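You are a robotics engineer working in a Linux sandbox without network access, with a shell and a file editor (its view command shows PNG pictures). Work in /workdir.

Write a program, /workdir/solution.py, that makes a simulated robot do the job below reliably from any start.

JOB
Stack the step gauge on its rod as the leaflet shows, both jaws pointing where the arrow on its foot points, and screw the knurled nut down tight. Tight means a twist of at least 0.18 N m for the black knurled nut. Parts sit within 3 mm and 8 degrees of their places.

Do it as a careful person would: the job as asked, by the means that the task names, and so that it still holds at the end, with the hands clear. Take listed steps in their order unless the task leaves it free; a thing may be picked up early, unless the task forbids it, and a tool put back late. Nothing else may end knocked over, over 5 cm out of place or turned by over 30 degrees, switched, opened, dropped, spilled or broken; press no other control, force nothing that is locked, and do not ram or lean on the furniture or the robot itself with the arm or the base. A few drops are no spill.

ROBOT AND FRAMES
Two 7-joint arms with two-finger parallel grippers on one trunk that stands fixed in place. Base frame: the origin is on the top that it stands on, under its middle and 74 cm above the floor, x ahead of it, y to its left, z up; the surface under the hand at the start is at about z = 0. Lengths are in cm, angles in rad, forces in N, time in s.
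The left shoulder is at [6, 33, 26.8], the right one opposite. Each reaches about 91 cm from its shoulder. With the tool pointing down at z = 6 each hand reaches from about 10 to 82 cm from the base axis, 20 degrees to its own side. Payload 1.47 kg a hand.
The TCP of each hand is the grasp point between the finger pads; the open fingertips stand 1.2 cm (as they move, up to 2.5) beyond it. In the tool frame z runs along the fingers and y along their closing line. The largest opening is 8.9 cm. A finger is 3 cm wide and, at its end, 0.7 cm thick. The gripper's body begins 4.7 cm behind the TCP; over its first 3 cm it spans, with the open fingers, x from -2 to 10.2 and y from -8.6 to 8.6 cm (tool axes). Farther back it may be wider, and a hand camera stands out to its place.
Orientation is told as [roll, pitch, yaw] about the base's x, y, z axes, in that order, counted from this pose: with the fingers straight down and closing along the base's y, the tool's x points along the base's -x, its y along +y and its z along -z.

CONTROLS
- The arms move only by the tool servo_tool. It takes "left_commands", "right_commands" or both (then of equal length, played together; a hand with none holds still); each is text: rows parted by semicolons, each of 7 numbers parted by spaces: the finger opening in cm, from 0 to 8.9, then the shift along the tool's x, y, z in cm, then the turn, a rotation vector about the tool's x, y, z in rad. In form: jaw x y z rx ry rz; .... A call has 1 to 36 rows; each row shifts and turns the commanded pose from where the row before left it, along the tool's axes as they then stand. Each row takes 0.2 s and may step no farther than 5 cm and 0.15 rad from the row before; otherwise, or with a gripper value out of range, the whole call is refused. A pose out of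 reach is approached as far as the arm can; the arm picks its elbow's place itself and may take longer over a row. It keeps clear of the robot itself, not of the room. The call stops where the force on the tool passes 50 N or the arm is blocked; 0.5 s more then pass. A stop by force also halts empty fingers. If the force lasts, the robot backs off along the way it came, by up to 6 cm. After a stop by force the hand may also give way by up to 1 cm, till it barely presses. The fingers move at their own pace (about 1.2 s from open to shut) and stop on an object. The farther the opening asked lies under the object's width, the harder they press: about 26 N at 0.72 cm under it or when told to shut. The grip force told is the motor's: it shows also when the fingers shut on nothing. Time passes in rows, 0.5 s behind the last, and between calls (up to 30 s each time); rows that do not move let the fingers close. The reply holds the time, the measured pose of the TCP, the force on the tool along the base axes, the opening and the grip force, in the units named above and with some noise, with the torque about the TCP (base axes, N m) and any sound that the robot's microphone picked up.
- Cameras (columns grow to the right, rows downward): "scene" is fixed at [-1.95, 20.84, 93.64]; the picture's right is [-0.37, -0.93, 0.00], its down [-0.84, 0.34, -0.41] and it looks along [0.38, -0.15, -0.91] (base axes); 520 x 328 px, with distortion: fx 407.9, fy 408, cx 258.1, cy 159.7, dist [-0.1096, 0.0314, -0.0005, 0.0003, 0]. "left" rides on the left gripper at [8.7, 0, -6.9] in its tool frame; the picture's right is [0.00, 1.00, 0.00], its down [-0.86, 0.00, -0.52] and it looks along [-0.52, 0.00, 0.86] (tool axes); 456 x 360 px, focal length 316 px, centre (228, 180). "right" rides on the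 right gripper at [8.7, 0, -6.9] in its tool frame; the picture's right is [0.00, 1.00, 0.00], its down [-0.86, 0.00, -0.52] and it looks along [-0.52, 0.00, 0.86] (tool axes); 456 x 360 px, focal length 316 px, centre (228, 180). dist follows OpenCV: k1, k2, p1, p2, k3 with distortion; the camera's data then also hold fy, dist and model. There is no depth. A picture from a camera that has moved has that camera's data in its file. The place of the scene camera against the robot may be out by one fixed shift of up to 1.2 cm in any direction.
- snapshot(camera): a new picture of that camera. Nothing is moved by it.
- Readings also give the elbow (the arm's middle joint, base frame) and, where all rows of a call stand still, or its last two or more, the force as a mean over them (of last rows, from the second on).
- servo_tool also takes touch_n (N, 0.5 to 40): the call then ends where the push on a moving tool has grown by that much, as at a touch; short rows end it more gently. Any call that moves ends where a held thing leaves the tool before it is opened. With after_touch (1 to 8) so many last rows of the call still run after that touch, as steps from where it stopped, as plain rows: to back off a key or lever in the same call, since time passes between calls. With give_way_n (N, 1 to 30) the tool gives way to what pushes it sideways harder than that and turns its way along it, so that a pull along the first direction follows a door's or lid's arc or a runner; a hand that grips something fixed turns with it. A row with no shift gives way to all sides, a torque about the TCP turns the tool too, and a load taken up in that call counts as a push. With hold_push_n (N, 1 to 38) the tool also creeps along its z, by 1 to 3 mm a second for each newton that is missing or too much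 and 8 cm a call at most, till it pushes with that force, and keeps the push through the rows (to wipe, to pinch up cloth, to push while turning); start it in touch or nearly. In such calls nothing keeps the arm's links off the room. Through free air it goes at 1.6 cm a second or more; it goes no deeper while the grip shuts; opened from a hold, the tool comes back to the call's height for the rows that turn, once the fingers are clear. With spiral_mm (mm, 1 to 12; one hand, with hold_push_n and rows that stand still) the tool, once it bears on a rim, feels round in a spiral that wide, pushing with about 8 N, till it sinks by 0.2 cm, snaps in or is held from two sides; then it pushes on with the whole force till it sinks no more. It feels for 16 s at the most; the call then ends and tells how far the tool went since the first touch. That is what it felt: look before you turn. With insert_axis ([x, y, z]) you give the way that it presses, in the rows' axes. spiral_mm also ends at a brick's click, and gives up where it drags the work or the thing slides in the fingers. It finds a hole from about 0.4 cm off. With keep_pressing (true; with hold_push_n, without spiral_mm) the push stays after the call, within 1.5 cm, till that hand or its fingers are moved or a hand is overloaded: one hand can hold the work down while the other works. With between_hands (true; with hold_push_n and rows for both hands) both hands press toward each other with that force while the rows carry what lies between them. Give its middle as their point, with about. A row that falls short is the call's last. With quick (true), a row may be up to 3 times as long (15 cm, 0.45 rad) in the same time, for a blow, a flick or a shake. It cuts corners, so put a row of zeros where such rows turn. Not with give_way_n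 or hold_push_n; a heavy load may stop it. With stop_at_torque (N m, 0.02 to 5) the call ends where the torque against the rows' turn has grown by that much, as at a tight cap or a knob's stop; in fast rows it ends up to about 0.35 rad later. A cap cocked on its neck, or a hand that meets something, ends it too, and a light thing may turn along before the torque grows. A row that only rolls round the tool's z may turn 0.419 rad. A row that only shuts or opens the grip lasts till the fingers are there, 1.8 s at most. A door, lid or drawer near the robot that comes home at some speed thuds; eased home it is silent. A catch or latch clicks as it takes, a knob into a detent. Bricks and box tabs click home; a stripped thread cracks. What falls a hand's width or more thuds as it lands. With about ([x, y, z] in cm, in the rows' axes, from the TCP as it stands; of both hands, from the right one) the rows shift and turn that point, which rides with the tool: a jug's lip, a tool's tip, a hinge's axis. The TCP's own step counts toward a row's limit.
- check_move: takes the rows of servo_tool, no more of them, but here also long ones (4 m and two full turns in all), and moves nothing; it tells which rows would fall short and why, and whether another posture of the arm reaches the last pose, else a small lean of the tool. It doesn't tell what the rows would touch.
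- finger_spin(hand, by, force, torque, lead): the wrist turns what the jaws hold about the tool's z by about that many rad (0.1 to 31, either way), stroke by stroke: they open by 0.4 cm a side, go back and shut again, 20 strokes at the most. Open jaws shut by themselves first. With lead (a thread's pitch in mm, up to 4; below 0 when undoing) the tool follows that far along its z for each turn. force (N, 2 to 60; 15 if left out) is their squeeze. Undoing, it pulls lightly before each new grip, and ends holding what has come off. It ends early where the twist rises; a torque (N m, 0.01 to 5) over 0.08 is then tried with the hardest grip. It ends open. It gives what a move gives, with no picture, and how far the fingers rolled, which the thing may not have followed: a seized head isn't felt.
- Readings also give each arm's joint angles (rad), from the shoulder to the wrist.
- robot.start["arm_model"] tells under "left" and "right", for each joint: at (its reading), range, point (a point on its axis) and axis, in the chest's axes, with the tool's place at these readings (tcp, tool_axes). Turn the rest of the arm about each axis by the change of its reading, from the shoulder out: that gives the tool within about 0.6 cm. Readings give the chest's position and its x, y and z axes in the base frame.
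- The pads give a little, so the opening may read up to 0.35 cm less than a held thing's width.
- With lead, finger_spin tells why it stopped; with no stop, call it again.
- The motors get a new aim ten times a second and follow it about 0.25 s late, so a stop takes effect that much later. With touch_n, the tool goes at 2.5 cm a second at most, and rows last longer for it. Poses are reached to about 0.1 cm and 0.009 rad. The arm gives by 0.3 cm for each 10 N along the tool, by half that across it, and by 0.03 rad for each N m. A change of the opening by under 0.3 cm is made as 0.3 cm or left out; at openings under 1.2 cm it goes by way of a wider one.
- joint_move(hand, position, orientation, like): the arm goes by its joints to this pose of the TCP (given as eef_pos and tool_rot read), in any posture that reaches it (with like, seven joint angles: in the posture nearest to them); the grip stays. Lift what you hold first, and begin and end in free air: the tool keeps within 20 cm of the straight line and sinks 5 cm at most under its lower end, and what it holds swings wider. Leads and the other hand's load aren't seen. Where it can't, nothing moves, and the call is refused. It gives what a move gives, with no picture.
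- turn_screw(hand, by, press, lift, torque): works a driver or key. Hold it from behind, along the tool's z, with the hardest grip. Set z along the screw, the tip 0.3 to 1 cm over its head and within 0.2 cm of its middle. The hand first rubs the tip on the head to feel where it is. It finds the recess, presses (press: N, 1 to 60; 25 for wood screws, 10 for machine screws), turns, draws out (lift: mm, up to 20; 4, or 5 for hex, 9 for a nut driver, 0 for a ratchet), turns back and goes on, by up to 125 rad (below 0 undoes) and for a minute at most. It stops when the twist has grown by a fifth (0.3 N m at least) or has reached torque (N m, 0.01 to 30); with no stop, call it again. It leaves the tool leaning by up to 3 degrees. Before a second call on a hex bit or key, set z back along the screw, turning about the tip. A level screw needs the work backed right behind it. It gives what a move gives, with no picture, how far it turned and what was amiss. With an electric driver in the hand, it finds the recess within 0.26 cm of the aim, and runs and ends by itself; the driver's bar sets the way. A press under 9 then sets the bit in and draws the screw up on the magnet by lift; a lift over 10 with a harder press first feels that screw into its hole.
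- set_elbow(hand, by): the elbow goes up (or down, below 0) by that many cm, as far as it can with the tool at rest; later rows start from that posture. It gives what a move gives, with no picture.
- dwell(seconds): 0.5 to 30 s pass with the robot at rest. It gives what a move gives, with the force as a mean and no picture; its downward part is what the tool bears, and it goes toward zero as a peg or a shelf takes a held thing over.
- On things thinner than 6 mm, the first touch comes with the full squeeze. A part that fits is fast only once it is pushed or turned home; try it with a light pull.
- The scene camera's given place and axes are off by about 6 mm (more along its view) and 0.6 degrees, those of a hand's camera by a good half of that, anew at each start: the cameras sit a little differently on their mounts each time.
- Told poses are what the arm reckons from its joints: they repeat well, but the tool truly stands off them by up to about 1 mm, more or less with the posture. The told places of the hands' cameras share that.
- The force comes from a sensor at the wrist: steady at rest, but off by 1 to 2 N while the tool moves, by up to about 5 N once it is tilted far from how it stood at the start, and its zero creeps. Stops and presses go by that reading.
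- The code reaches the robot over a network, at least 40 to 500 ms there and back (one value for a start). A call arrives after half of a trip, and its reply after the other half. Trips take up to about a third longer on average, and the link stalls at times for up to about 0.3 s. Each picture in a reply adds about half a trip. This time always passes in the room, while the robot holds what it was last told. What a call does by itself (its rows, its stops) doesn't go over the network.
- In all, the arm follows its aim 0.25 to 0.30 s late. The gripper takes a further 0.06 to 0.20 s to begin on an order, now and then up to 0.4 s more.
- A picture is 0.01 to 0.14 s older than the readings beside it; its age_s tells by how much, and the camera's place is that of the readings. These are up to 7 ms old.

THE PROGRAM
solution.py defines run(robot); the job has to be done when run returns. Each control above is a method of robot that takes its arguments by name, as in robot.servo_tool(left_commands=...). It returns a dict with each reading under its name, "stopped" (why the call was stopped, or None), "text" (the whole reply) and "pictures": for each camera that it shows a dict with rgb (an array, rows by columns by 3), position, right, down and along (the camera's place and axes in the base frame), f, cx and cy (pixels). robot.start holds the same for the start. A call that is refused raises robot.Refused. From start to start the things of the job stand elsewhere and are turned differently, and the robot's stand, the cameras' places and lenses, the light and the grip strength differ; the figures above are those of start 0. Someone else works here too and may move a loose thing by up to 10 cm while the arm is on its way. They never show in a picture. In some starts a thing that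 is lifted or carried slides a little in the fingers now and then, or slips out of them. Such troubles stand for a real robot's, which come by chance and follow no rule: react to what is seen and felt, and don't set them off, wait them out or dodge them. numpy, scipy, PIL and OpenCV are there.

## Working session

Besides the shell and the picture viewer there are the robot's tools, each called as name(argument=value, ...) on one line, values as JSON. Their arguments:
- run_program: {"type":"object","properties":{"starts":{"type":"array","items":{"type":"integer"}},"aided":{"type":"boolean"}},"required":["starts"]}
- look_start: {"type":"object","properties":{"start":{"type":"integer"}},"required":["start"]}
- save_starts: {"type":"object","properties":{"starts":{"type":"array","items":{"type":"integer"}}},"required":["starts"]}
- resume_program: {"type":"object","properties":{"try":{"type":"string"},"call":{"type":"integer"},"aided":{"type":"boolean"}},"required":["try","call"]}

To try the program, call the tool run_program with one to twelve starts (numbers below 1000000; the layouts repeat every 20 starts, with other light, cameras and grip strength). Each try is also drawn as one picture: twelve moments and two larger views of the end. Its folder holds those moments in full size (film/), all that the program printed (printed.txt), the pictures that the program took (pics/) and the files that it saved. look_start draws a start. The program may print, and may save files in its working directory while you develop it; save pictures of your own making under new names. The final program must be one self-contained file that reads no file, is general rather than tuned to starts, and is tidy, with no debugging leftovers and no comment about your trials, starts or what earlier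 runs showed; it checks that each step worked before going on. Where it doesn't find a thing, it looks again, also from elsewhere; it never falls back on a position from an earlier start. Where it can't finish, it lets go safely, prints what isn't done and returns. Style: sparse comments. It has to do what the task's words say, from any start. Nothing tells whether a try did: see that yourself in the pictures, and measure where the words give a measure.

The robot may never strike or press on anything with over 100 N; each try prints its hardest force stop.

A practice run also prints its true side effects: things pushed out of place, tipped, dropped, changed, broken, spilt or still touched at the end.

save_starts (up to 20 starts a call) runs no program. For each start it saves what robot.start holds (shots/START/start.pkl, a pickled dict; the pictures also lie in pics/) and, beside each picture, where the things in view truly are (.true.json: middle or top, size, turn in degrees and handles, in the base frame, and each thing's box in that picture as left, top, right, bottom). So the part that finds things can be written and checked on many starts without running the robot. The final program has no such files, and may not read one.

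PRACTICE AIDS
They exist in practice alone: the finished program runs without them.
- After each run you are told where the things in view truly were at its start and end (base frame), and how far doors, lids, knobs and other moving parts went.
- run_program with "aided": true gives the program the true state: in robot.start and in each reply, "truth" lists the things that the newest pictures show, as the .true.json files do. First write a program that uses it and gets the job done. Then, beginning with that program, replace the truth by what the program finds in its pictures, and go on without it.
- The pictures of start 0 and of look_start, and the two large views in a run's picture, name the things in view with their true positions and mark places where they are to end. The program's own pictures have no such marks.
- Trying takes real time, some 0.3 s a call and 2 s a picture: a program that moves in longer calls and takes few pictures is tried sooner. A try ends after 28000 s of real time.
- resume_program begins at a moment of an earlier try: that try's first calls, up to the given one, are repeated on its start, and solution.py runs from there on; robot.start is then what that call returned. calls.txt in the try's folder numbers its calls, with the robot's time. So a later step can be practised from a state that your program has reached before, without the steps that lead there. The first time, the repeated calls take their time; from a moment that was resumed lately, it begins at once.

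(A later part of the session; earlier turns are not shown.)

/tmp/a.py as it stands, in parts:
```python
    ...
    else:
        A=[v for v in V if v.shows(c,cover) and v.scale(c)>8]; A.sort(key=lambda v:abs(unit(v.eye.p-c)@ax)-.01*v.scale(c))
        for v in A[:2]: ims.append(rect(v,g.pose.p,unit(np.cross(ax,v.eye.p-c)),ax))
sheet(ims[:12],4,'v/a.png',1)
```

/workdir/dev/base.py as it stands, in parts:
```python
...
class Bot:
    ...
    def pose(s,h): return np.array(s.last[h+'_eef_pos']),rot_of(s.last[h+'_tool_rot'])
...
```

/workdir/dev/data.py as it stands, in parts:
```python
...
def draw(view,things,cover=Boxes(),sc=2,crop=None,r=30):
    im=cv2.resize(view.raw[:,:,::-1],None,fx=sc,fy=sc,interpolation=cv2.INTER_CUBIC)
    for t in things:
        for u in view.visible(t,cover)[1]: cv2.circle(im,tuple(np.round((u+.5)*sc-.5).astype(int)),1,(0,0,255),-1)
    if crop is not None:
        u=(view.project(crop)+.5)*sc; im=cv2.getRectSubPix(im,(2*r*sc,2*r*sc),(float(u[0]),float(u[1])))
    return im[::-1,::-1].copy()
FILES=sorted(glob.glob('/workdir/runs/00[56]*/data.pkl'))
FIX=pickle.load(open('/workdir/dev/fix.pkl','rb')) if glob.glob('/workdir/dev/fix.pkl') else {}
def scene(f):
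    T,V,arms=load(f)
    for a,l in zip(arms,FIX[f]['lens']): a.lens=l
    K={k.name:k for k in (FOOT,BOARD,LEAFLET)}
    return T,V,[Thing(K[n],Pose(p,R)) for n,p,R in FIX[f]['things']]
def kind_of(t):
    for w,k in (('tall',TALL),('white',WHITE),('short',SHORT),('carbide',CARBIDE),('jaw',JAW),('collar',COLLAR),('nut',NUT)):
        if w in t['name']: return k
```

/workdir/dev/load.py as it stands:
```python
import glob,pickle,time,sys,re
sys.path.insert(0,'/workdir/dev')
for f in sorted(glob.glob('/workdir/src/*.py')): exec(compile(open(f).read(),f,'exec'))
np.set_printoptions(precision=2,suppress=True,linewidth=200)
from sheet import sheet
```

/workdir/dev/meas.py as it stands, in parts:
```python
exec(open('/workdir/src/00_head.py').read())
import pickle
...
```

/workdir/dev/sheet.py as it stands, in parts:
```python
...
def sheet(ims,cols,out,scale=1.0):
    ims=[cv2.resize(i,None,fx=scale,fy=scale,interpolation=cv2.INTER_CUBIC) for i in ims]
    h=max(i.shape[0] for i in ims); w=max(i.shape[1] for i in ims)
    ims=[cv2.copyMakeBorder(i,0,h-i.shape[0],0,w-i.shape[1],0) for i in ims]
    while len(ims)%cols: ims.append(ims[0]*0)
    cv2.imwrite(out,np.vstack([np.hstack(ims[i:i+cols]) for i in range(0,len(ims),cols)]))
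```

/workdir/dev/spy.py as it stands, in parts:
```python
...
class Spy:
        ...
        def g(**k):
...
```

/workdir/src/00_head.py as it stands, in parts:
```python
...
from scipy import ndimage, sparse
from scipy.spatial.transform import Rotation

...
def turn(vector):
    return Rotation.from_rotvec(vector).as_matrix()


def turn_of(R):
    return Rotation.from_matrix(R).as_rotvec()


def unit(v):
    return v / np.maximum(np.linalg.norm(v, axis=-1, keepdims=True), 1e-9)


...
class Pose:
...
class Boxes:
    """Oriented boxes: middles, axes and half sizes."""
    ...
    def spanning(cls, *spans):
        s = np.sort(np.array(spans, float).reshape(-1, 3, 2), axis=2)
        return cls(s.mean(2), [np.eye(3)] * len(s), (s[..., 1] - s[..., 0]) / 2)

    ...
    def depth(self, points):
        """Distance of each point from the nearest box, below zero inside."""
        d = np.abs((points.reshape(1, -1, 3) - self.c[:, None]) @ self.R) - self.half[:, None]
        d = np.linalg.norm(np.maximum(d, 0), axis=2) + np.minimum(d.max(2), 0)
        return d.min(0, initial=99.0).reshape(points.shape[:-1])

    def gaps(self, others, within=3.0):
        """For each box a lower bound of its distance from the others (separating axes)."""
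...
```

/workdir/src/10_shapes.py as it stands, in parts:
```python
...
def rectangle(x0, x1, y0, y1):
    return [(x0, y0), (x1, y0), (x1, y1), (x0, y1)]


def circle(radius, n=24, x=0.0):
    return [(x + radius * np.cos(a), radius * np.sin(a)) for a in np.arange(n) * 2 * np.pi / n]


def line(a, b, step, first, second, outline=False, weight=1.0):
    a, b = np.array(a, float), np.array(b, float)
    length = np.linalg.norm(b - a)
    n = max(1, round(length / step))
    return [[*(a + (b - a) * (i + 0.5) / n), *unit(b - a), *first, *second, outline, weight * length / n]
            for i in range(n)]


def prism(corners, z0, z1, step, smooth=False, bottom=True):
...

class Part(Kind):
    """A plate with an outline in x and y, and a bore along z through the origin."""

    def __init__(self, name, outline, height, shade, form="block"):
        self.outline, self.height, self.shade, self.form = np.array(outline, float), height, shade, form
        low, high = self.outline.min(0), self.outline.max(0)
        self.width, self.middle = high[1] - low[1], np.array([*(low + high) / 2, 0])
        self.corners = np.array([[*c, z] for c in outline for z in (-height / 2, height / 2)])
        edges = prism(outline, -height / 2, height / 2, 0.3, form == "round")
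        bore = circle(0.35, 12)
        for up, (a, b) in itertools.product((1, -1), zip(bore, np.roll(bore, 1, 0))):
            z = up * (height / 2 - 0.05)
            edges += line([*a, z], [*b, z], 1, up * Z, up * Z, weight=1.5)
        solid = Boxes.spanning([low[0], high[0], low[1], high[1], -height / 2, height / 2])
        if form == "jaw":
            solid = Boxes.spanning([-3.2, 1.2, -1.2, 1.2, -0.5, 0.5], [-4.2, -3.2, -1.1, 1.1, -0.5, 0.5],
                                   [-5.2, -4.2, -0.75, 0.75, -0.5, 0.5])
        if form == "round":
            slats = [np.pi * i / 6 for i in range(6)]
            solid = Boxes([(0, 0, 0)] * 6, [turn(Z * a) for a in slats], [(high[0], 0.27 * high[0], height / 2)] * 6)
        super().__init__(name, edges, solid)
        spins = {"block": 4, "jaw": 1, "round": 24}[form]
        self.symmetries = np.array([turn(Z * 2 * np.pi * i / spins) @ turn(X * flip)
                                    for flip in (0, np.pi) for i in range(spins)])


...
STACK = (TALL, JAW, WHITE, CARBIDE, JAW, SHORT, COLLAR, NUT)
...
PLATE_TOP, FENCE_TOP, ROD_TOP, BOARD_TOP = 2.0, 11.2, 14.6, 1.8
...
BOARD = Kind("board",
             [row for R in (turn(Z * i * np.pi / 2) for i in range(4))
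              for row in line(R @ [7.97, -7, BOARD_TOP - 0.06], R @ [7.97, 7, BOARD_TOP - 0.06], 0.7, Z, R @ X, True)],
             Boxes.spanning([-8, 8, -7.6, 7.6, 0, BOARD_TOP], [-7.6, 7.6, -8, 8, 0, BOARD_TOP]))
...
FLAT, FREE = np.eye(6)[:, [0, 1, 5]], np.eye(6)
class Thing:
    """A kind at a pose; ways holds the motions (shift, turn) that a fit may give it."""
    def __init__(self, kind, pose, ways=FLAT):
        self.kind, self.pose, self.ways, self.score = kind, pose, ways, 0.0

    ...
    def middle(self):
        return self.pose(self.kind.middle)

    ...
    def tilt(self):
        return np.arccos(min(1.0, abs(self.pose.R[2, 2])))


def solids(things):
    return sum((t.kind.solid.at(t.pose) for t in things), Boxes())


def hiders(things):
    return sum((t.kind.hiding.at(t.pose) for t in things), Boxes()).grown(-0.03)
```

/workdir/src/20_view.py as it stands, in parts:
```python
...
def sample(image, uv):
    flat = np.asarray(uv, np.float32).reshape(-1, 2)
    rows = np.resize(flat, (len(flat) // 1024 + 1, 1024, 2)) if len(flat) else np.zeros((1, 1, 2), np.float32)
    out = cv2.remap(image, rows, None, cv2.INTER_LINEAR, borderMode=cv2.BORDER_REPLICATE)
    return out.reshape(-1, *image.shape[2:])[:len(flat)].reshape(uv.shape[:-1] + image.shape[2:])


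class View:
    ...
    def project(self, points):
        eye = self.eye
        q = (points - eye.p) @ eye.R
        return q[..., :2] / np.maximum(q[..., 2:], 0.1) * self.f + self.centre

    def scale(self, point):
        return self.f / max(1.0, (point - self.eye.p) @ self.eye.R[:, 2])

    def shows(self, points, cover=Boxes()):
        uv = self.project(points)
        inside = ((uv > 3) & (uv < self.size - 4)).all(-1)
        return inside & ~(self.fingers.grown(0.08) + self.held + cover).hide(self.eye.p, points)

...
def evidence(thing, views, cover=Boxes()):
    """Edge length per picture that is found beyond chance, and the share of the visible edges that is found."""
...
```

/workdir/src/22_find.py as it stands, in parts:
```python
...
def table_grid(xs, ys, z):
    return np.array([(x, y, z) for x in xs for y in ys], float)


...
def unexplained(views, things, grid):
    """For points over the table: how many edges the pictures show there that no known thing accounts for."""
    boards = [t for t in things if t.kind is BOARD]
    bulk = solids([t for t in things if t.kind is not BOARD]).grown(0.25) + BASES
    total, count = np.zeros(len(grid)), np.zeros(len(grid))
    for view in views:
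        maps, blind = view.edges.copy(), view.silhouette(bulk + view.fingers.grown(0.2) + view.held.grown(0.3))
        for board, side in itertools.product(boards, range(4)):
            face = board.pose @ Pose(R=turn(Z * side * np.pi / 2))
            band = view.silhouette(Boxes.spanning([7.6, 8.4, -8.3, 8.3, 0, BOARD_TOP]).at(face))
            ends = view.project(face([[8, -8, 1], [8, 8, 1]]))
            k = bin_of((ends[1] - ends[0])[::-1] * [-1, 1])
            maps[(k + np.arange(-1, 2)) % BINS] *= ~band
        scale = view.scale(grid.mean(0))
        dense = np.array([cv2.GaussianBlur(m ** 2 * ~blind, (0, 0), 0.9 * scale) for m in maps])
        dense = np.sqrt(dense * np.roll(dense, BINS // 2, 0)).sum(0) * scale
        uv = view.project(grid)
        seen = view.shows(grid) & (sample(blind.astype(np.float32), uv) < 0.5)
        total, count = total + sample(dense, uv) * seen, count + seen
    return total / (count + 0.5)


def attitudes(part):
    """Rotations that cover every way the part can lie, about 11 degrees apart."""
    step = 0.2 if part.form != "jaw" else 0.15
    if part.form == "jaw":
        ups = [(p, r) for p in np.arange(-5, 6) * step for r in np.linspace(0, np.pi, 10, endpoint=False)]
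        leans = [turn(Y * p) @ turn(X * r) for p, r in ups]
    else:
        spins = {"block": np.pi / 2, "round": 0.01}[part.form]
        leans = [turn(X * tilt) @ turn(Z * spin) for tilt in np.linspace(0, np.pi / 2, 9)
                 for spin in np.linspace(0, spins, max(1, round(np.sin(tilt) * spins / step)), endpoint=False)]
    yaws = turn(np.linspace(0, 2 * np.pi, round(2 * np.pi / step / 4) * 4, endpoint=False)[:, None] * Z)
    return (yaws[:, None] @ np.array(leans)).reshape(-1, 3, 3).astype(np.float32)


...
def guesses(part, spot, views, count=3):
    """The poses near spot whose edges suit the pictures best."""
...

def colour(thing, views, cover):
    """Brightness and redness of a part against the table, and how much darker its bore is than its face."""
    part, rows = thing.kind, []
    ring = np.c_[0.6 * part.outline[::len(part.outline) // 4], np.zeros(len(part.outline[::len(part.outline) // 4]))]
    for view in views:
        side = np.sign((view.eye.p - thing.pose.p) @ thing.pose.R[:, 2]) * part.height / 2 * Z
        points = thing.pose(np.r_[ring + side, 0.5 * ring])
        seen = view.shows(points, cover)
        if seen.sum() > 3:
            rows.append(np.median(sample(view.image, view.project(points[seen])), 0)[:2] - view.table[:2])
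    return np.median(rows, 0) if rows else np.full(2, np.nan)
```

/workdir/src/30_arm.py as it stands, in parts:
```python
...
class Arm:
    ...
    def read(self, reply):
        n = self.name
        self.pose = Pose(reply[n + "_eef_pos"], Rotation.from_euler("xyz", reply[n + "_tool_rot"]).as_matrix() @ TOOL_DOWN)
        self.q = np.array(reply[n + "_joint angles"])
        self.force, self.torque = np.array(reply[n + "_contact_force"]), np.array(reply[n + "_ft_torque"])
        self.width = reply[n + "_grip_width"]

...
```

View /workdir/v/a.png

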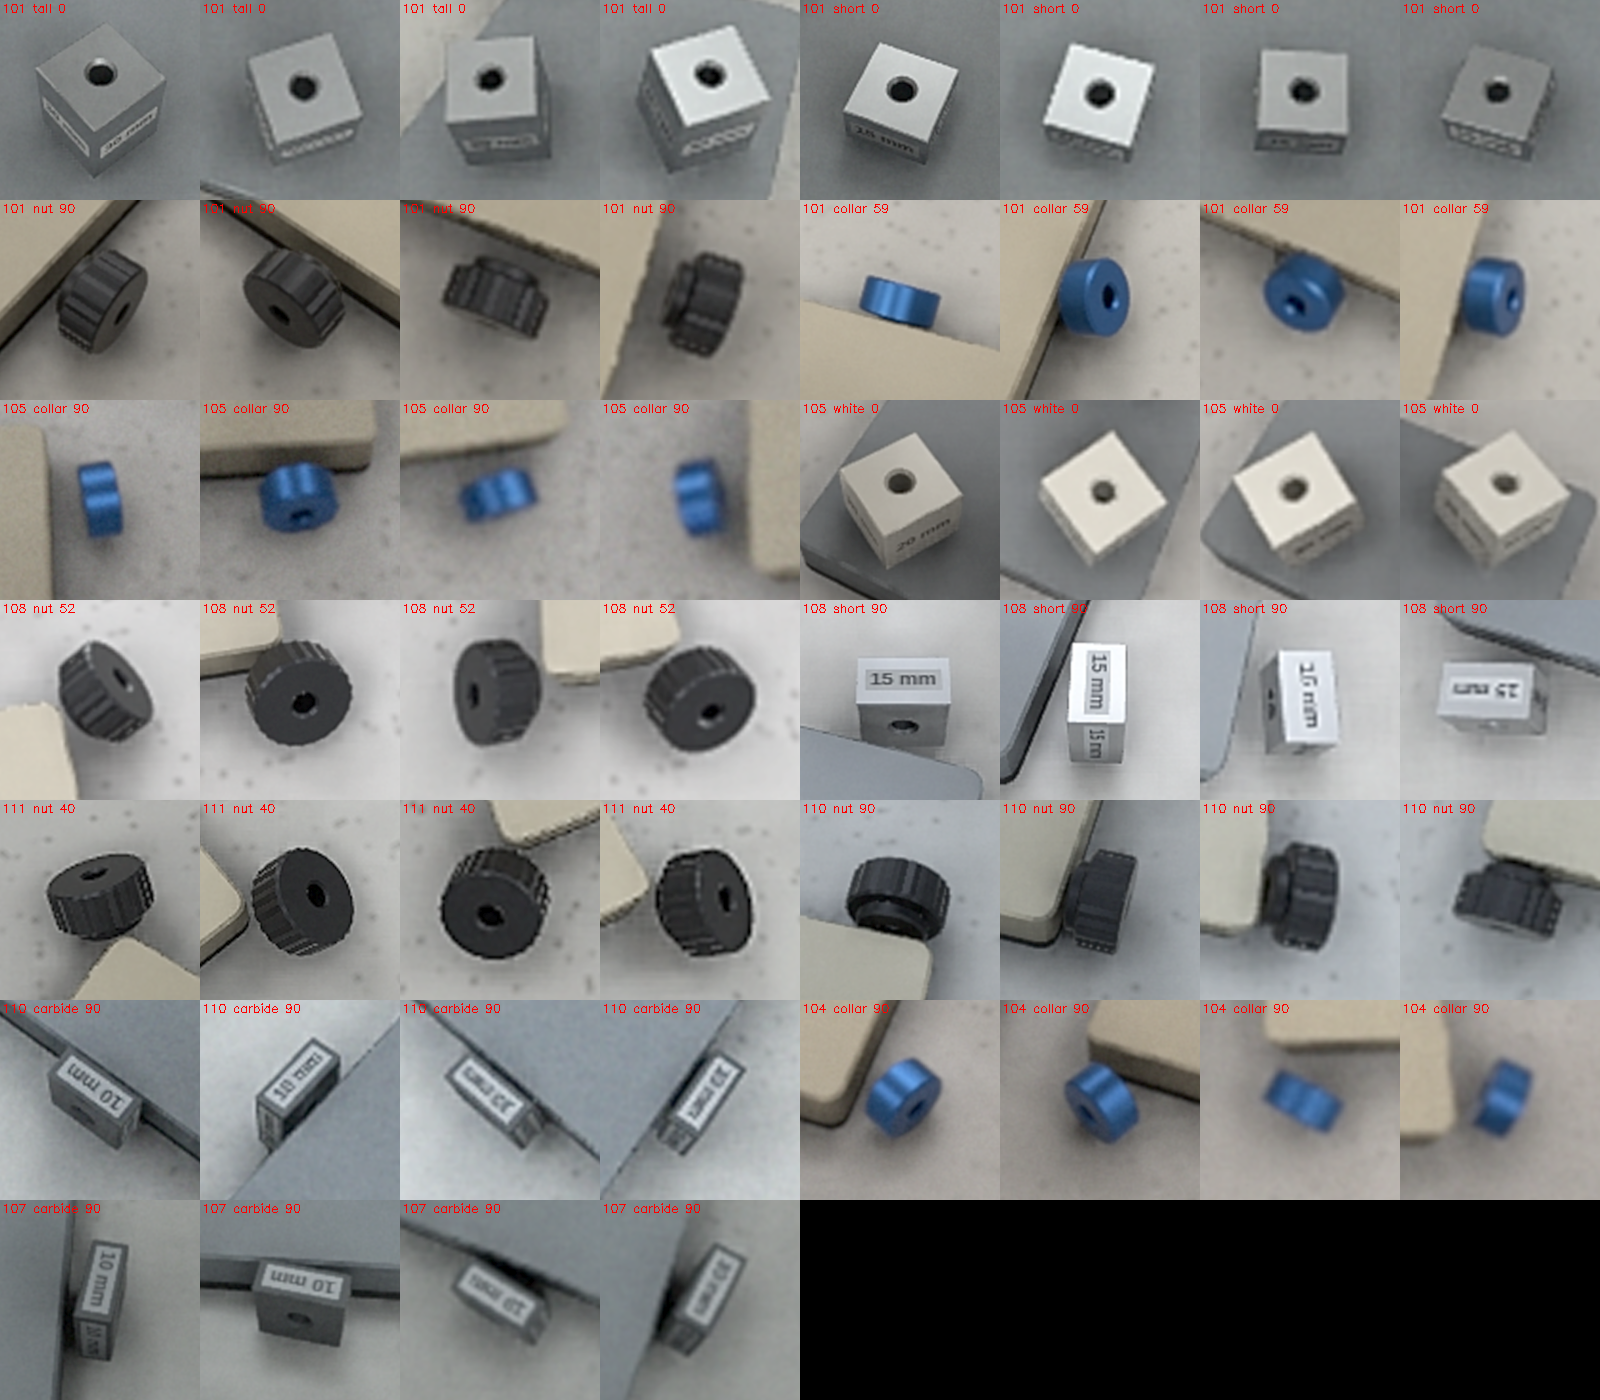

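```bash
cd /workdir && sed -i 's/A=\[v for v/AA=[v for v/; s/; A.sort/; AA.sort/; s/in A\[:2\]/in AA[:2]/' /tmp/a.py && python3 /tmp/a.py && echo ok
```

```text
ok
```

View /workdir/v/a.png

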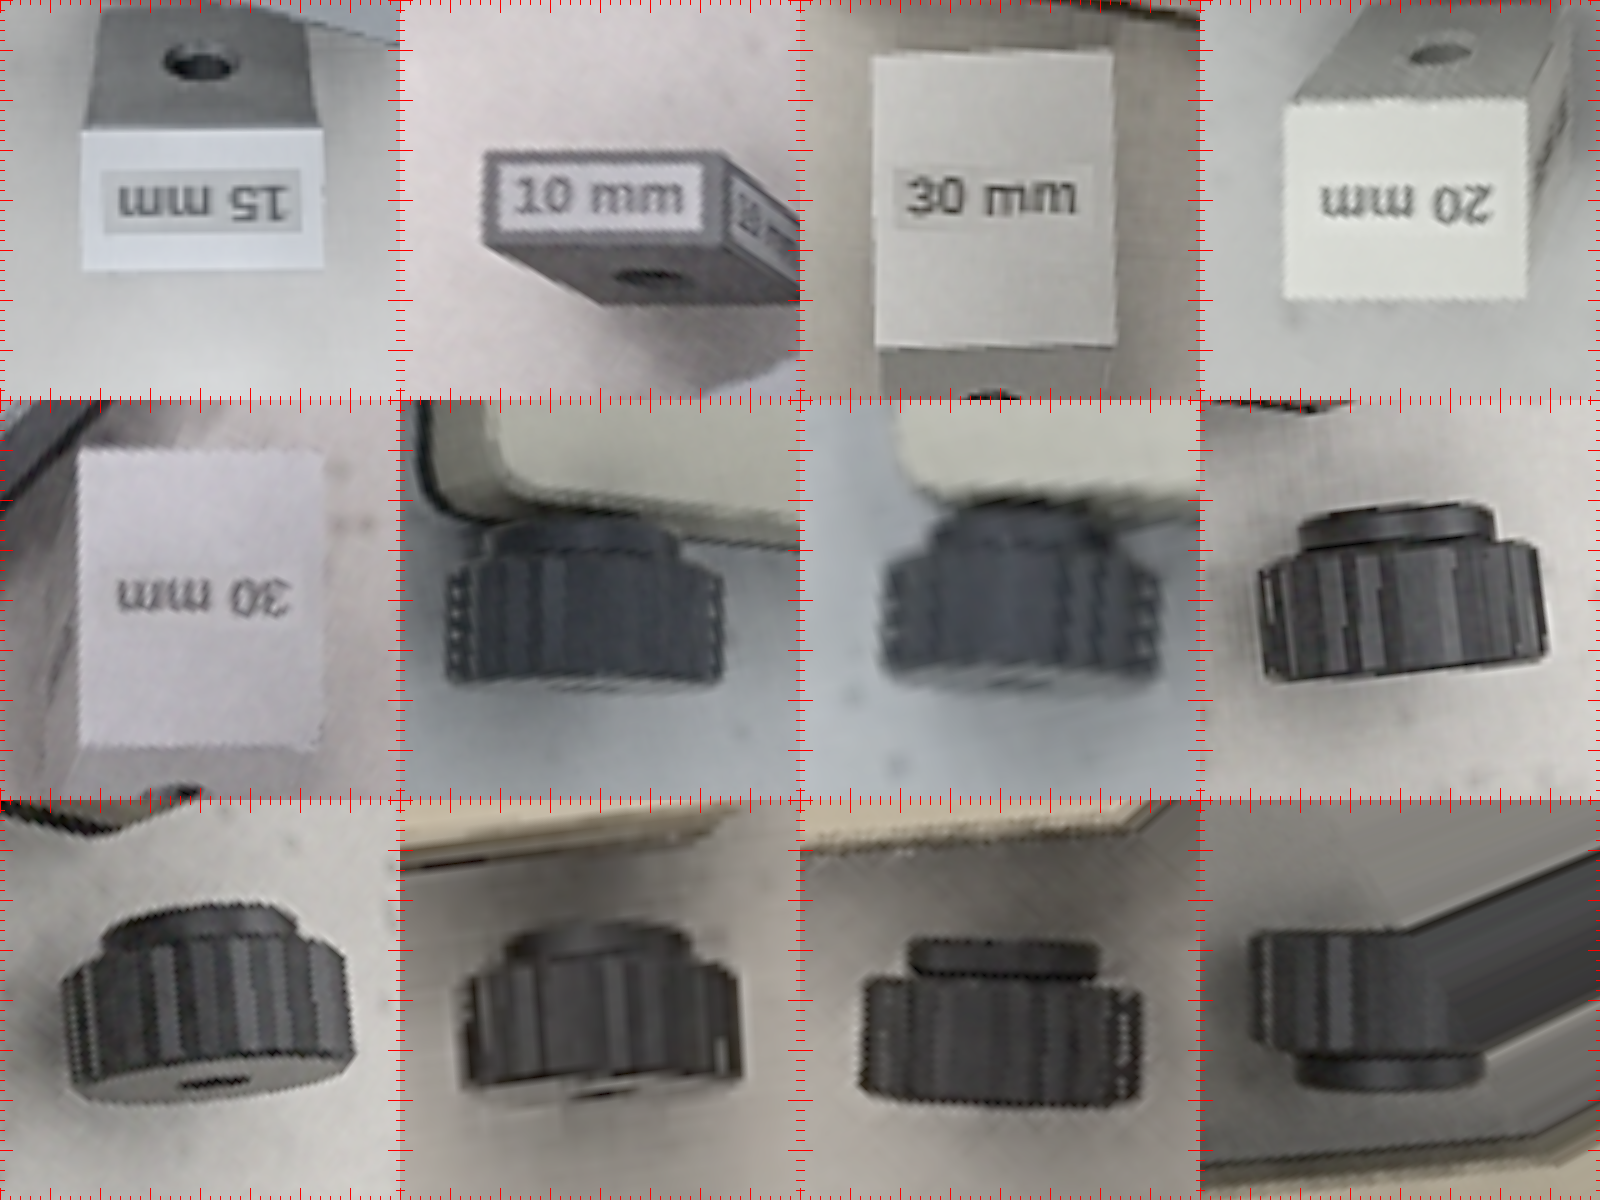

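```bash
cd /workdir && python3 - <<'E'
s=open('src/10_shapes.py').read()
i=s.index('class Part(Kind)'); j=s.index('STACK =')
s=s[:i]+'''def label_edges(weight):
    marks = [(1.2, y, z) for y, z in rectangle(-1.0, 1.0, -0.32, 0.32)]
    return [row for R in (turn(Z * i * np.pi / 2) for i in range(4)) for a, b in zip(marks, np.roll(marks, 1, 0))
            for row in line(R @ a, R @ b, 0.35, R @ X, R @ X, weight=weight)]


def drum(radius, z0, z1):
    return Boxes([(0, 0, (z0 + z1) / 2)] * 6, [turn(Z * i * np.pi / 6) for i in range(6)],
                 [(0.98 * radius, 0.26 * radius, (z1 - z0) / 2)] * 6)


class Part(Kind):
    """A plate with an outline in x and y and a bore along z through the origin; the nut has a hub underneath.

    light and red are the ranges of its colour against the table."""

    def __init__(self, name, form, outline, height, light, red=(-4, 4), label=0.0, hub=0.0):
        self.form, self.outline, self.height, self.hub = form, np.array(outline, float), height, hub
        self.tones = np.array([light, red])
        low, high = self.outline.min(0), self.outline.max(0)
        self.middle, top, bottom = np.array([*(low + high) / 2, 0]), height / 2, hub - height / 2
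        self.corners = np.array([[*c, z] for c in outline for z in (bottom, top)])
        edges = prism(outline, bottom, top, 0.3, form == "round") + (label_edges(label) if label else [])
        bore = circle(0.35, 12)
        for up, (a, b) in itertools.product((1, -1), zip(bore, np.roll(bore, 1, 0))):
            edges += line([*a, up * (top - 0.05)], [*b, up * (top - 0.05)], 1, up * Z, up * Z, weight=1.5)
        solid = {"block": Boxes.spanning([-1.2, 1.2, -1.2, 1.2, -top, top]), "round": drum(high[0], bottom, top),
                 "jaw": Boxes.spanning([-3.2, 1.2, -1.2, 1.2, -top, top], [-4.2, -3.2, -1.1, 1.1, -top, top],
                                       [-5.2, -4.2, -0.75, 0.75, -top, top])}[form]
        if hub:
            rows = np.array(prism(circle(0.95), -top, bottom, 0.3, True))
            rows = rows[rows[:, 8] < 0.5]
            rim = rows[:, 12] == 0
            rows[rim, 9:12] = unit(rows[rim, 9:12] - Z)
            edges, solid = edges + rows.tolist(), solid + drum(0.95, -top, bottom)
            self.corners = np.r_[self.corners, [[*c, -top] for c in circle(0.95)]]
        super().__init__(name, edges, solid)
        spins = {"block": 4, "jaw": 1, "round": 24}[form]
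        self.symmetries = np.array([turn(Z * 2 * np.pi * i / spins) @ turn(X * flip)
                                    for flip in ((0,) if hub else (0, np.pi)) for i in range(spins)])


SQUARE = rectangle(-1.2, 1.2, -1.2, 1.2)
BLADE = [(1.2, -1.2), (1.2, 1.2), (-3.2, 1.2), (-5.2, 0.4), (-5.2, -0.4), (-3.2, -1.2)]
TALL = Part("30 mm steel block", "block", SQUARE, 3.0, (-60, 50), label=0.5)
WHITE = Part("20 mm ceramic block", "block", SQUARE, 2.0, (-40, 50))
SHORT = Part("15 mm steel block", "block", SQUARE, 1.5, (-60, 50), label=0.5)
CARBIDE = Part("10 mm carbide block", "block", SQUARE, 1.0, (-95, -32), label=0.7)
JAW = Part("jaw", "jaw", BLADE, 1.0, (-95, 60), (6, 30))
COLLAR = Part("collar", "round", circle(1.09), 1.0, (-105, 10), (-35, -8))
NUT = Part("nut", "round", circle(1.39), 1.6, (-170, -78), hub=0.42)
'''+s[j:]
open('src/10_shapes.py','w').write(s)

s=open('src/22_find.py').read()
s=s.replace('''    """For points over the table: how many edges the pictures show there that no known thing accounts for."""''','''    """For points over the table: how many edges and how much brass no known thing accounts for."""''')
s=s.replace("total, count = np.zeros(len(grid)), np.zeros(len(grid))","total, count = np.zeros((2, len(grid))), np.zeros(len(grid))")
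s=s.replace('''        uv = view.project(grid)
        seen = view.shows(grid) & (sample(blind.astype(np.float32), uv) < 0.5)
        total, count = total + sample(dense, uv) * seen, count + seen''','''        brass = np.float32(12) * ((view.image[..., 1] > view.table[1] + 7) & ~blind)
        uv = view.project(grid)
        seen = view.shows(grid) & (sample(blind.astype(np.float32), uv) < 0.5)
        total += np.array([sample(dense, uv), sample(cv2.GaussianBlur(brass, (0, 0), 1.3 * scale), uv)]) * seen
        count += seen''')
s=s.replace("for tilt in np.linspace(0, np.pi / 2, 9)","for tilt in np.arange(17 if part.hub else 9) * np.pi / 16")
s=s[:s.index('def colour(')]+'''def colour_fault(thing, views, cover):
    """How far the colour of a part lies outside the range of its kind."""
    part, rows = thing.kind, []
    ring = np.array([[*c, 0] for c in part.outline[::len(part.outline) // 4]])
    for view in views:
        face = np.sign((view.eye.p - thing.pose.p) @ thing.pose.R[:, 2]) * part.height / 2 * Z
        points = thing.pose(np.r_[0.6 * ring + face, 0.5 * ring])
        seen = view.shows(points, cover)
        if seen.sum() > 3:
            rows.append(np.median(sample(view.image, view.project(points[seen])), 0)[:2] - view.table[:2])
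    tone = np.median(rows, 0) if rows else part.tones.mean(1)
    return np.abs(tone - np.clip(tone, *part.tones.T)) @ [0.1, 0.7]


def ground(boards, point):
    """Height of what lies under a point."""
    return BOARD_TOP * (solids(boards).depth(np.array([*point[:2], 0.9])) < 0)


def laid_flat(part, R):
    """The rotation nearest to R in which the part lies on a face, or on its rim."""
    up = R[2]
    faces = [Z, -Z] + {"block": [X, -X, Y, -Y], "jaw": [Y, -Y], "round": [unit(up * [1, 1, 0])]}[part.form]
    face = R @ max(faces, key=lambda f: f @ up)
    return turn(unit(np.cross(face, Z)) * np.arccos(min(1.0, face[2]))) @ R


def standing(part, R, middle, height):
    """The pose with this rotation whose middle is over the given one and whose lowest point is at height."""
    return Pose([*(middle - R @ part.middle)[:2], height - (part.corners @ R[2]).min()], R)


def refined(thing, views, others):
    """Fits a part to the pictures, freely and lying flat, and rates it by edges, colour and support."""
    part, cover = thing.kind, hiders(others)
    free = Thing(part, thing.pose, FREE)
    fit([free], views, (4, 3, 2, 1.5), cover)
    options, R = [free], laid_flat(part, free.pose.R)
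    flat = Thing(part, standing(part, R, free.middle, ground([t for t in others if t.kind is BOARD], free.middle)))
    if np.linalg.norm(turn_of(R @ free.pose.R.T)) < 0.3 and abs(flat.middle[2] - free.middle[2]) < 0.6:
        fit([flat], views, (3, 2, 1.5), cover)
        options.append(flat)
    for option in options:
        gap = min(option.pose(part.corners)[:, 2].min(), solids([option]).gaps(solids(others)).min())
        option.score, option.share = evidence(option, views, cover)
        option.score += 0.4 * (option is flat) - 8 * max(0.0, abs(gap) - 0.15)
    best = max(options, key=lambda t: t.score)
    best.score -= colour_fault(best, views, cover)
    return best


def best_views(views, spot, others, count=5):
    cover = hiders([t for t in others if t.kind is not BOARD])
    around = spot + np.array([X, -X, Y, -Y]) + 0.3 * Z
    return sorted((v for v in views if v.shows(around, cover).sum() > 2), key=lambda v: -v.scale(spot))[:count]


def read_spot(spot, kinds, views, others):
    """For each kind its best pose near spot."""
    return {kind: max((refined(guess, views, others) for guess in guesses(kind, spot, views)), key=lambda t: t.score)
            for kind in kinds}


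def find_parts(wanted, views, known):
    """Searches the pictures for the wanted parts, and returns those that it finds."""
    grid = table_grid(np.arange(2, 62, 0.4), np.arange(-62, 62, 0.4), BOARD_TOP)
    clutter, brass = unexplained(views, known, grid)
    spots, taken = [], []
    for heat, group in ((brass, [k for k in wanted if k is JAW]), (clutter, [k for k in wanted if k is not JAW])):
        for _ in range(len(group) and len(group) + 4):
            spot = grid[heat.argmax()]
            near = best_views(views, spot, known)
            if heat.max() > 2.0 and len(near) > 1:
                options = read_spot(spot, set(group), near, known + taken)
                best = max(options.values(), key=lambda t: t.score)
                if best.score > 1.5:
                    spots.append(options)
                    taken.append(best)
                    beside = solids([best]).depth(grid * [1, 1, 0] + best.middle[2] * Z) < 1.2
                    clutter[beside] = brass[beside] = 0
            heat[np.linalg.norm(grid - spot, axis=1) < 1.6] = 0
    if not spots:
        return []
    scores = np.array([[max(0.0, s[k].score) if k in s else 0.0 for k in wanted] for s in spots])
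    return [spots[i][wanted[j]] for i, j in zip(*linear_sum_assignment(-scores)) if scores[i, j] > 1.5]
'''
open('src/22_find.py','w').write(s)
s=open('src/00_head.py').read()
s=s.replace("from scipy.spatial","from scipy.optimize import linear_sum_assignment\nfrom scipy.spatial")
open('src/00_head.py','w').write(s)
s=open('src/10_shapes.py').read()
s=s.replace("self.kind, self.pose, self.ways, self.score = kind, pose, ways, 0.0","self.kind, self.pose, self.ways, self.score, self.share = kind, pose, ways, 0.0, 0.0")
s=s.replace("return np.arccos(min(1.0, abs(self.pose.R[2, 2])))","return np.arccos(np.clip((self.kind.symmetries[:, :, 2] @ self.pose.R[2]).max(), -1, 1))")
open('src/10_shapes.py','w').write(s)
E
cat > dev/t_parts.py <<'E'
exec(open('/workdir/dev/data.py').read())
for f in FILES[int(sys.argv[1])::2]:
    T,V,th=scene(f); W=[v for v in V if v.tag in('over','side')]
    t0=time.time(); P=find_parts(STACK,W,th); dt=time.time()-t0
    print(f[-12:-9],'found',len(P),'%.1fs'%dt)
    for p in P:
        c=[(i,t) for i,t in enumerate(T) if kind_of(t) is p.kind]
        if not c: print(f[-12:-9],p.kind.name[:8],'no truth',p.middle,'%.1f'%p.score); continue
        i,t=min(c,key=lambda c:np.linalg.norm(p.middle-c[1]['centre']))
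        tt=t['tilt'] if p.kind is NUT else min(t['tilt'],180-t['tilt'])
        C=[v for v in V if v.tag=='part%d'%i]; oth=th+[q for q in P if q is not p]; spot=np.r_[p.middle[:2],1.8]
        o=read_spot(spot,[JAW] if p.kind is JAW else set(STACK)-{JAW},best_views(C+W,spot,oth),oth); q=o[p.kind]; riv=sorted([g for g in o.values() if g is not q],key=lambda g:-g.score)[:1]
        bad=lambda p:np.linalg.norm(p.middle-t['centre'])>.3 or abs(np.degrees(p.tilt)-tt)>8
        print(f[-12:-9],'%-8s'%p.kind.name[:8],'t%3d'%tt,'%3d'%np.degrees(p.tilt),p.middle-t['centre'],'%.1f'%p.score,'BAD'*int(bad(p)),'|','%3d'%np.degrees(q.tilt),'F'*(q.ways is FREE),q.middle-t['centre'],'%.1f %.2f'%(q.score,q.share),'BAD'*int(bad(q)),*['%s %.1f'%(g.kind.name[:8],g.score)+' CLOSE'*int(g.score>q.score-1.5) for g in riv])
E
export OMP_NUM_THREADS=1 OPENBLAS_NUM_THREADS=1; python3 dev/t_parts.py 0 > /tmp/o0 & python3 dev/t_parts.py 1 > /tmp/o1; wait; cat /tmp/o0 /tmp/o1 | grep -E 'found|BAD|CLOSE|truth|nut|collar'| sort -k2,2 -s
```

```text
102 10 mm ca t 58  58 [-0.04 -0.01  0.03] 8.8  |  57 F [-0.06 -0.02 -0.07] 10.2 0.83  nut 3.7
103 20 mm ce t  0   0 [0.06 0.09 0.  ] 10.3  |   0  [0.06 0.13 0.  ] 10.3 0.88  15 mm st 9.5 CLOSE
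105 20 mm ce t  0   0 [ 0.01 -0.03  0.  ] 10.7  |   0  [-0.   -0.03  0.  ] 10.6 0.90  15 mm st 10.0 CLOSE
107 20 mm ce no truth [20.46 29.72  2.8 ] 9.5
109 20 mm ce t  0   0 [0.06 0.01 0.  ] 10.5  |   0  [-0.02 -0.07  0.  ] 10.1 0.85  15 mm st 9.7 CLOSE
106 20 mm ce t 90  89 [-0.02 -0.03  0.  ] 7.5  |  89  [-0.02  0.01  0.  ] 7.6 0.82  30 mm st 6.5 CLOSE
108 20 mm ce t 46  47 [ 0.05 -0.06 -0.07] 8.6  |  47 F [ 0.03 -0.06 -0.08] 6.7 0.72  15 mm st 5.3 CLOSE
112 20 mm ce t  0   0 [ 0.06 -0.12  0.  ] 8.8  |   0  [ 0.03 -0.14  0.  ] 9.4 0.83  15 mm st 8.7 CLOSE
118 20 mm ce t 90  89 [ 0.05 -0.06  0.  ] 8.7  |  89  [ 0.05 -0.1   0.  ] 8.4 0.84  30 mm st 7.3 CLOSE
114 30 mm st no truth [28.86 11.97  3.3 ] 10.6
101 collar   t 59  59 [0.11 0.25 0.02] 4.1  |  62 F [0.05 0.22 0.12] 4.6 0.81  20 mm ce 0.0
103 collar   t  0   0 [ 0.04 -0.05  0.  ] 7.3  |   0  [0.04 0.   0.  ] 7.2 0.86  10 mm ca -3.9
105 collar   t 90  89 [ 0.13 -0.07 -0.01] 4.4  |  90  [ 0.06 -0.   -0.01] 4.5 0.76  10 mm ca 2.6
107 collar   t  0   0 [-0.05 -0.14  0.  ] 8.1  |   0  [-0.06 -0.14  0.  ] 8.0 0.92  10 mm ca -1.9
109 collar   t 90  89 [ 0.01  0.06 -0.01] 3.7  |  90  [-0.05  0.05 -0.01] 4.6 0.85  10 mm ca 1.6
111 collar   t  0   0 [-0.07  0.09  0.  ] 8.4  |   0  [-0.07  0.09  0.  ] 8.3 0.94  15 mm st -4.3
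114 collar   t  0   0 [-0.05 -0.11  0.  ] 8.1  |   0  [-0.02 -0.1   0.  ] 7.8 0.90  10 mm ca -3.4
102 collar   t  0   0 [-0.05 -0.03  0.  ] 7.9  |   0  [-0.01 -0.04  0.  ] 7.8 0.90  10 mm ca -4.3
104 collar   t 90  14 [ 0.27 -0.15 -0.36] 3.2 BAD |  18 F [ 0.22 -0.21 -0.16] 2.9 0.58 BAD 10 mm ca 0.9
106 collar   t  0   0 [ 0.02 -0.    0.  ] 7.5  |   0  [ 0.04 -0.01  0.  ] 7.6 0.89  10 mm ca -2.8
108 collar   t  0   5 [-0.02  0.1   0.25] 7.6  |  13 F [-0.01  0.08  0.26] 7.1 0.88 BAD 15 mm st -3.2
110 collar   t  0   0 [0.14 0.07 0.  ] 7.4  |   0  [0.12 0.1  0.  ] 7.2 0.86  10 mm ca -3.6
112 collar   t 90  89 [ 0.06  0.15 -0.01] 3.6  |  89  [ 0.04  0.1  -0.02] 3.9 0.91  10 mm ca 2.4 CLOSE
118 collar   t  0   0 [-0.22  0.01  0.  ] 7.6  |   0  [-0.19 -0.02  0.  ] 7.8 0.90  15 mm st 2.0
101 found 8 9.8s
103 found 8 9.4s
105 found 8 9.2s
107 found 8 9.4s
109 found 8 8.5s
111 found 8 9.3s
114 found 8 6.9s
102 found 8 9.8s
104 found 8 9.7s
106 found 8 8.6s
108 found 8 8.9s
110 found 8 9.2s
112 found 8 9.8s
118 found 8 9.7s
103 jaw      t 59  68 [ 0.04 -0.04 -0.28] 8.5 BAD |  59 F [ 0.07 -0.08 -0.07] 11.2 0.80 
108 jaw      t 26  28 [0.13 0.22 0.21] 10.4 BAD |  28 F [0.13 0.22 0.24] 9.6 0.74 BAD
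108 jaw      t  0   1 [-0.04  0.24  0.27] 13.6 BAD |   1 F [-0.04  0.24  0.26] 12.5 0.86 BAD
101 nut      t 90 162 [0.33 0.11 0.6 ] 5.8 BAD |  89  [ 0.16  0.1  -0.01] 7.0 0.76  10 mm ca 4.4
103 nut      t  0   0 [ 0.04 -0.03  0.  ] 9.6  | 179  [0.01 0.01 0.  ] 10.9 0.82 BAD 10 mm ca 6.7
105 nut      t  0   0 [-0.03  0.16  0.  ] 9.3  | 179  [-0.03  0.07  0.  ] 9.4 0.76 BAD 10 mm ca 4.5
107 nut      t  0 179 [ 0.01 -0.11  0.  ] 11.5 BAD | 180  [ 0.  -0.1  0. ] 10.7 0.81 BAD 10 mm ca 6.0
109 nut      t 90  90 [-0.06  0.05 -0.01] 8.2  |  90  [-0.1   0.06 -0.01] 8.0 0.80  10 mm ca 3.2
111 nut      t 40  41 [-0.09  0.11  0.07] 7.9  |  42 F [-0.08  0.08  0.02] 8.4 0.87  10 mm ca 4.0
114 nut no truth [ 18.42 -37.12   2.6 ] 10.8
102 nut      t 90  92 [ 0.03 -0.02 -0.14] 8.5  |  89  [ 0.09  0.01 -0.01] 7.4 0.79  10 mm ca 3.6
104 nut      t  0 180 [-0.01 -0.06  0.  ] 10.9 BAD | 180  [-0.01 -0.06  0.  ] 10.0 0.79 BAD 10 mm ca 6.1
106 nut      t 10 171 [ 0.01 -0.01  0.04] 10.1 BAD | 178 F [ 0.05 -0.03  0.09] 9.1 0.76 BAD 10 mm ca 5.9
108 nut      t 52  54 [0.1  0.18 0.21] 7.3  |  55 F [0.18 0.17 0.38] 7.3 0.80 BAD 10 mm ca 2.7
110 nut      t 90  96 [ 0.24 -0.12  0.04] 5.4  |  90  [ 0.2   0.02 -0.01] 6.3 0.76  10 mm ca 0.6
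112 nut      t  0 179 [0.07 0.01 0.  ] 11.4 BAD |   0  [0.06 0.02 0.  ] 9.8 0.92  10 mm ca 5.6
118 nut      t  0 179 [-0.08  0.01  0.  ] 11.3 BAD | 179  [-0.09  0.02  0.  ] 9.8 0.78 BAD 10 mm ca 5.0
```

```bash
cd /workdir && cat > /tmp/a.py <<'E'
exec(open('/workdir/dev/data.py').read())
ims=[]
for n,w in (('103','nut'),('107','nut'),('118','nut'),('104','collar')):
    f=[f for f in FILES if 'start'+n in f][0]; T,V,th=scene(f); cover=hiders(th)
    i=[i for i,t in enumerate(T) if w in t['name']][0]; c=np.array(T[i]['centre']); k=kind_of(T[i])
    U=best_views([v for v in V if v.tag in('part%d'%i,'side','over')],c,th)
    G=[refined(g,U,th) for g in guesses(k,np.r_[c[:2],1.8],U,8)]
    print(n,[(int(np.degrees(g.tilt)),round(g.score,1),round(g.share,2)) for g in G])
    g=max(G,key=lambda g:g.score)
    for v in U[:3]:
        r=int(2.4*v.scale(c)); im=draw(v,[g],cover,crop=c,r=r,sc=6); im=cv2.resize(im,(260,260),interpolation=cv2.INTER_AREA); ims.append((255*(im/255.)**.6).astype(np.uint8))
        u=v.project(c); e=cv2.getRectSubPix(v.edges.max(0),(2*r,2*r),(float(u[0]),float(u[1])))[::-1,::-1]; ims.append(cv2.cvtColor(cv2.resize((e*255).astype(np.uint8),(260,260)),8))
sheet(ims,6,'v/a.png',1)
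f=[f for f in FILES if 'start108' in f][0]; T,V,th=scene(f); print(FIX[f]['lens'],[t['foot_top_z'] for t in T])
E
python3 /tmp/a.py
```

```text
103 [(180, np.float64(10.7), np.float64(0.81)), (0, np.float64(9.2), np.float64(0.88)), (160, np.float64(8.8), np.float64(0.76)), (158, np.float64(8.7), np.float64(0.75)), (157, np.float64(8.6), np.float64(0.77)), (153, np.float64(7.8), np.float64(0.75)), (152, np.float64(7.7), np.float64(0.75)), (0, np.float64(9.3), np.float64(0.89))]
107 [(180, np.float64(10.6), np.float64(0.81)), (0, np.float64(9.7), np.float64(0.91)), (179, np.float64(10.6), np.float64(0.81)), (179, np.float64(10.4), np.float64(0.8)), (153, np.float64(8.1), np.float64(0.77)), (160, np.float64(8.9), np.float64(0.77)), (149, np.float64(7.2), np.float64(0.71)), (0, np.float64(9.7), np.float64(0.91))]
118 [(179, np.float64(10.0), np.float64(0.79)), (0, np.float64(9.3), np.float64(0.89)), (152, np.float64(8.6), np.float64(0.75)), (153, np.float64(8.2), np.float64(0.73)), (179, np.float64(10.1), np.float64(0.79)), (0, np.float64(9.4), np.float64(0.89)), (0, np.float64(9.2), np.float64(0.89)), (146, np.float64(8.0), np.float64(0.73))]
104 [(0, np.float64(3.1), np.float64(0.56)), (42, np.float64(2.5), np.float64(0.56)), (30, np.float64(2.2), np.float64(0.54)), (27, np.float64(2.4), np.float64(0.54)), (89, np.float64(4.9), np.float64(0.78)), (39, np.float64(1.6), np.float64(0.49)), (33, np.float64(2.4), np.float64(0.54)), (57, np.float64(0.4), np.float64(0.56))]
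[array([ 0.11, -0.21,  0.45,  0.  ,  0.  , -0.  ]), array([0.27, 0.2 , 0.74, 0.01, 0.  , 0.01])] [[0.0, 14.6], [1.8, 4.8], [1.8, 2.8], [0.0, 3.8], [1.8, 2.8], [0.0, 3.8], [0.0, 2.4], [1.8, 2.8], [-0.5, 3.2], [0.0, 26.5], [0.0, 1.8], [0.0, 1.8]]
```

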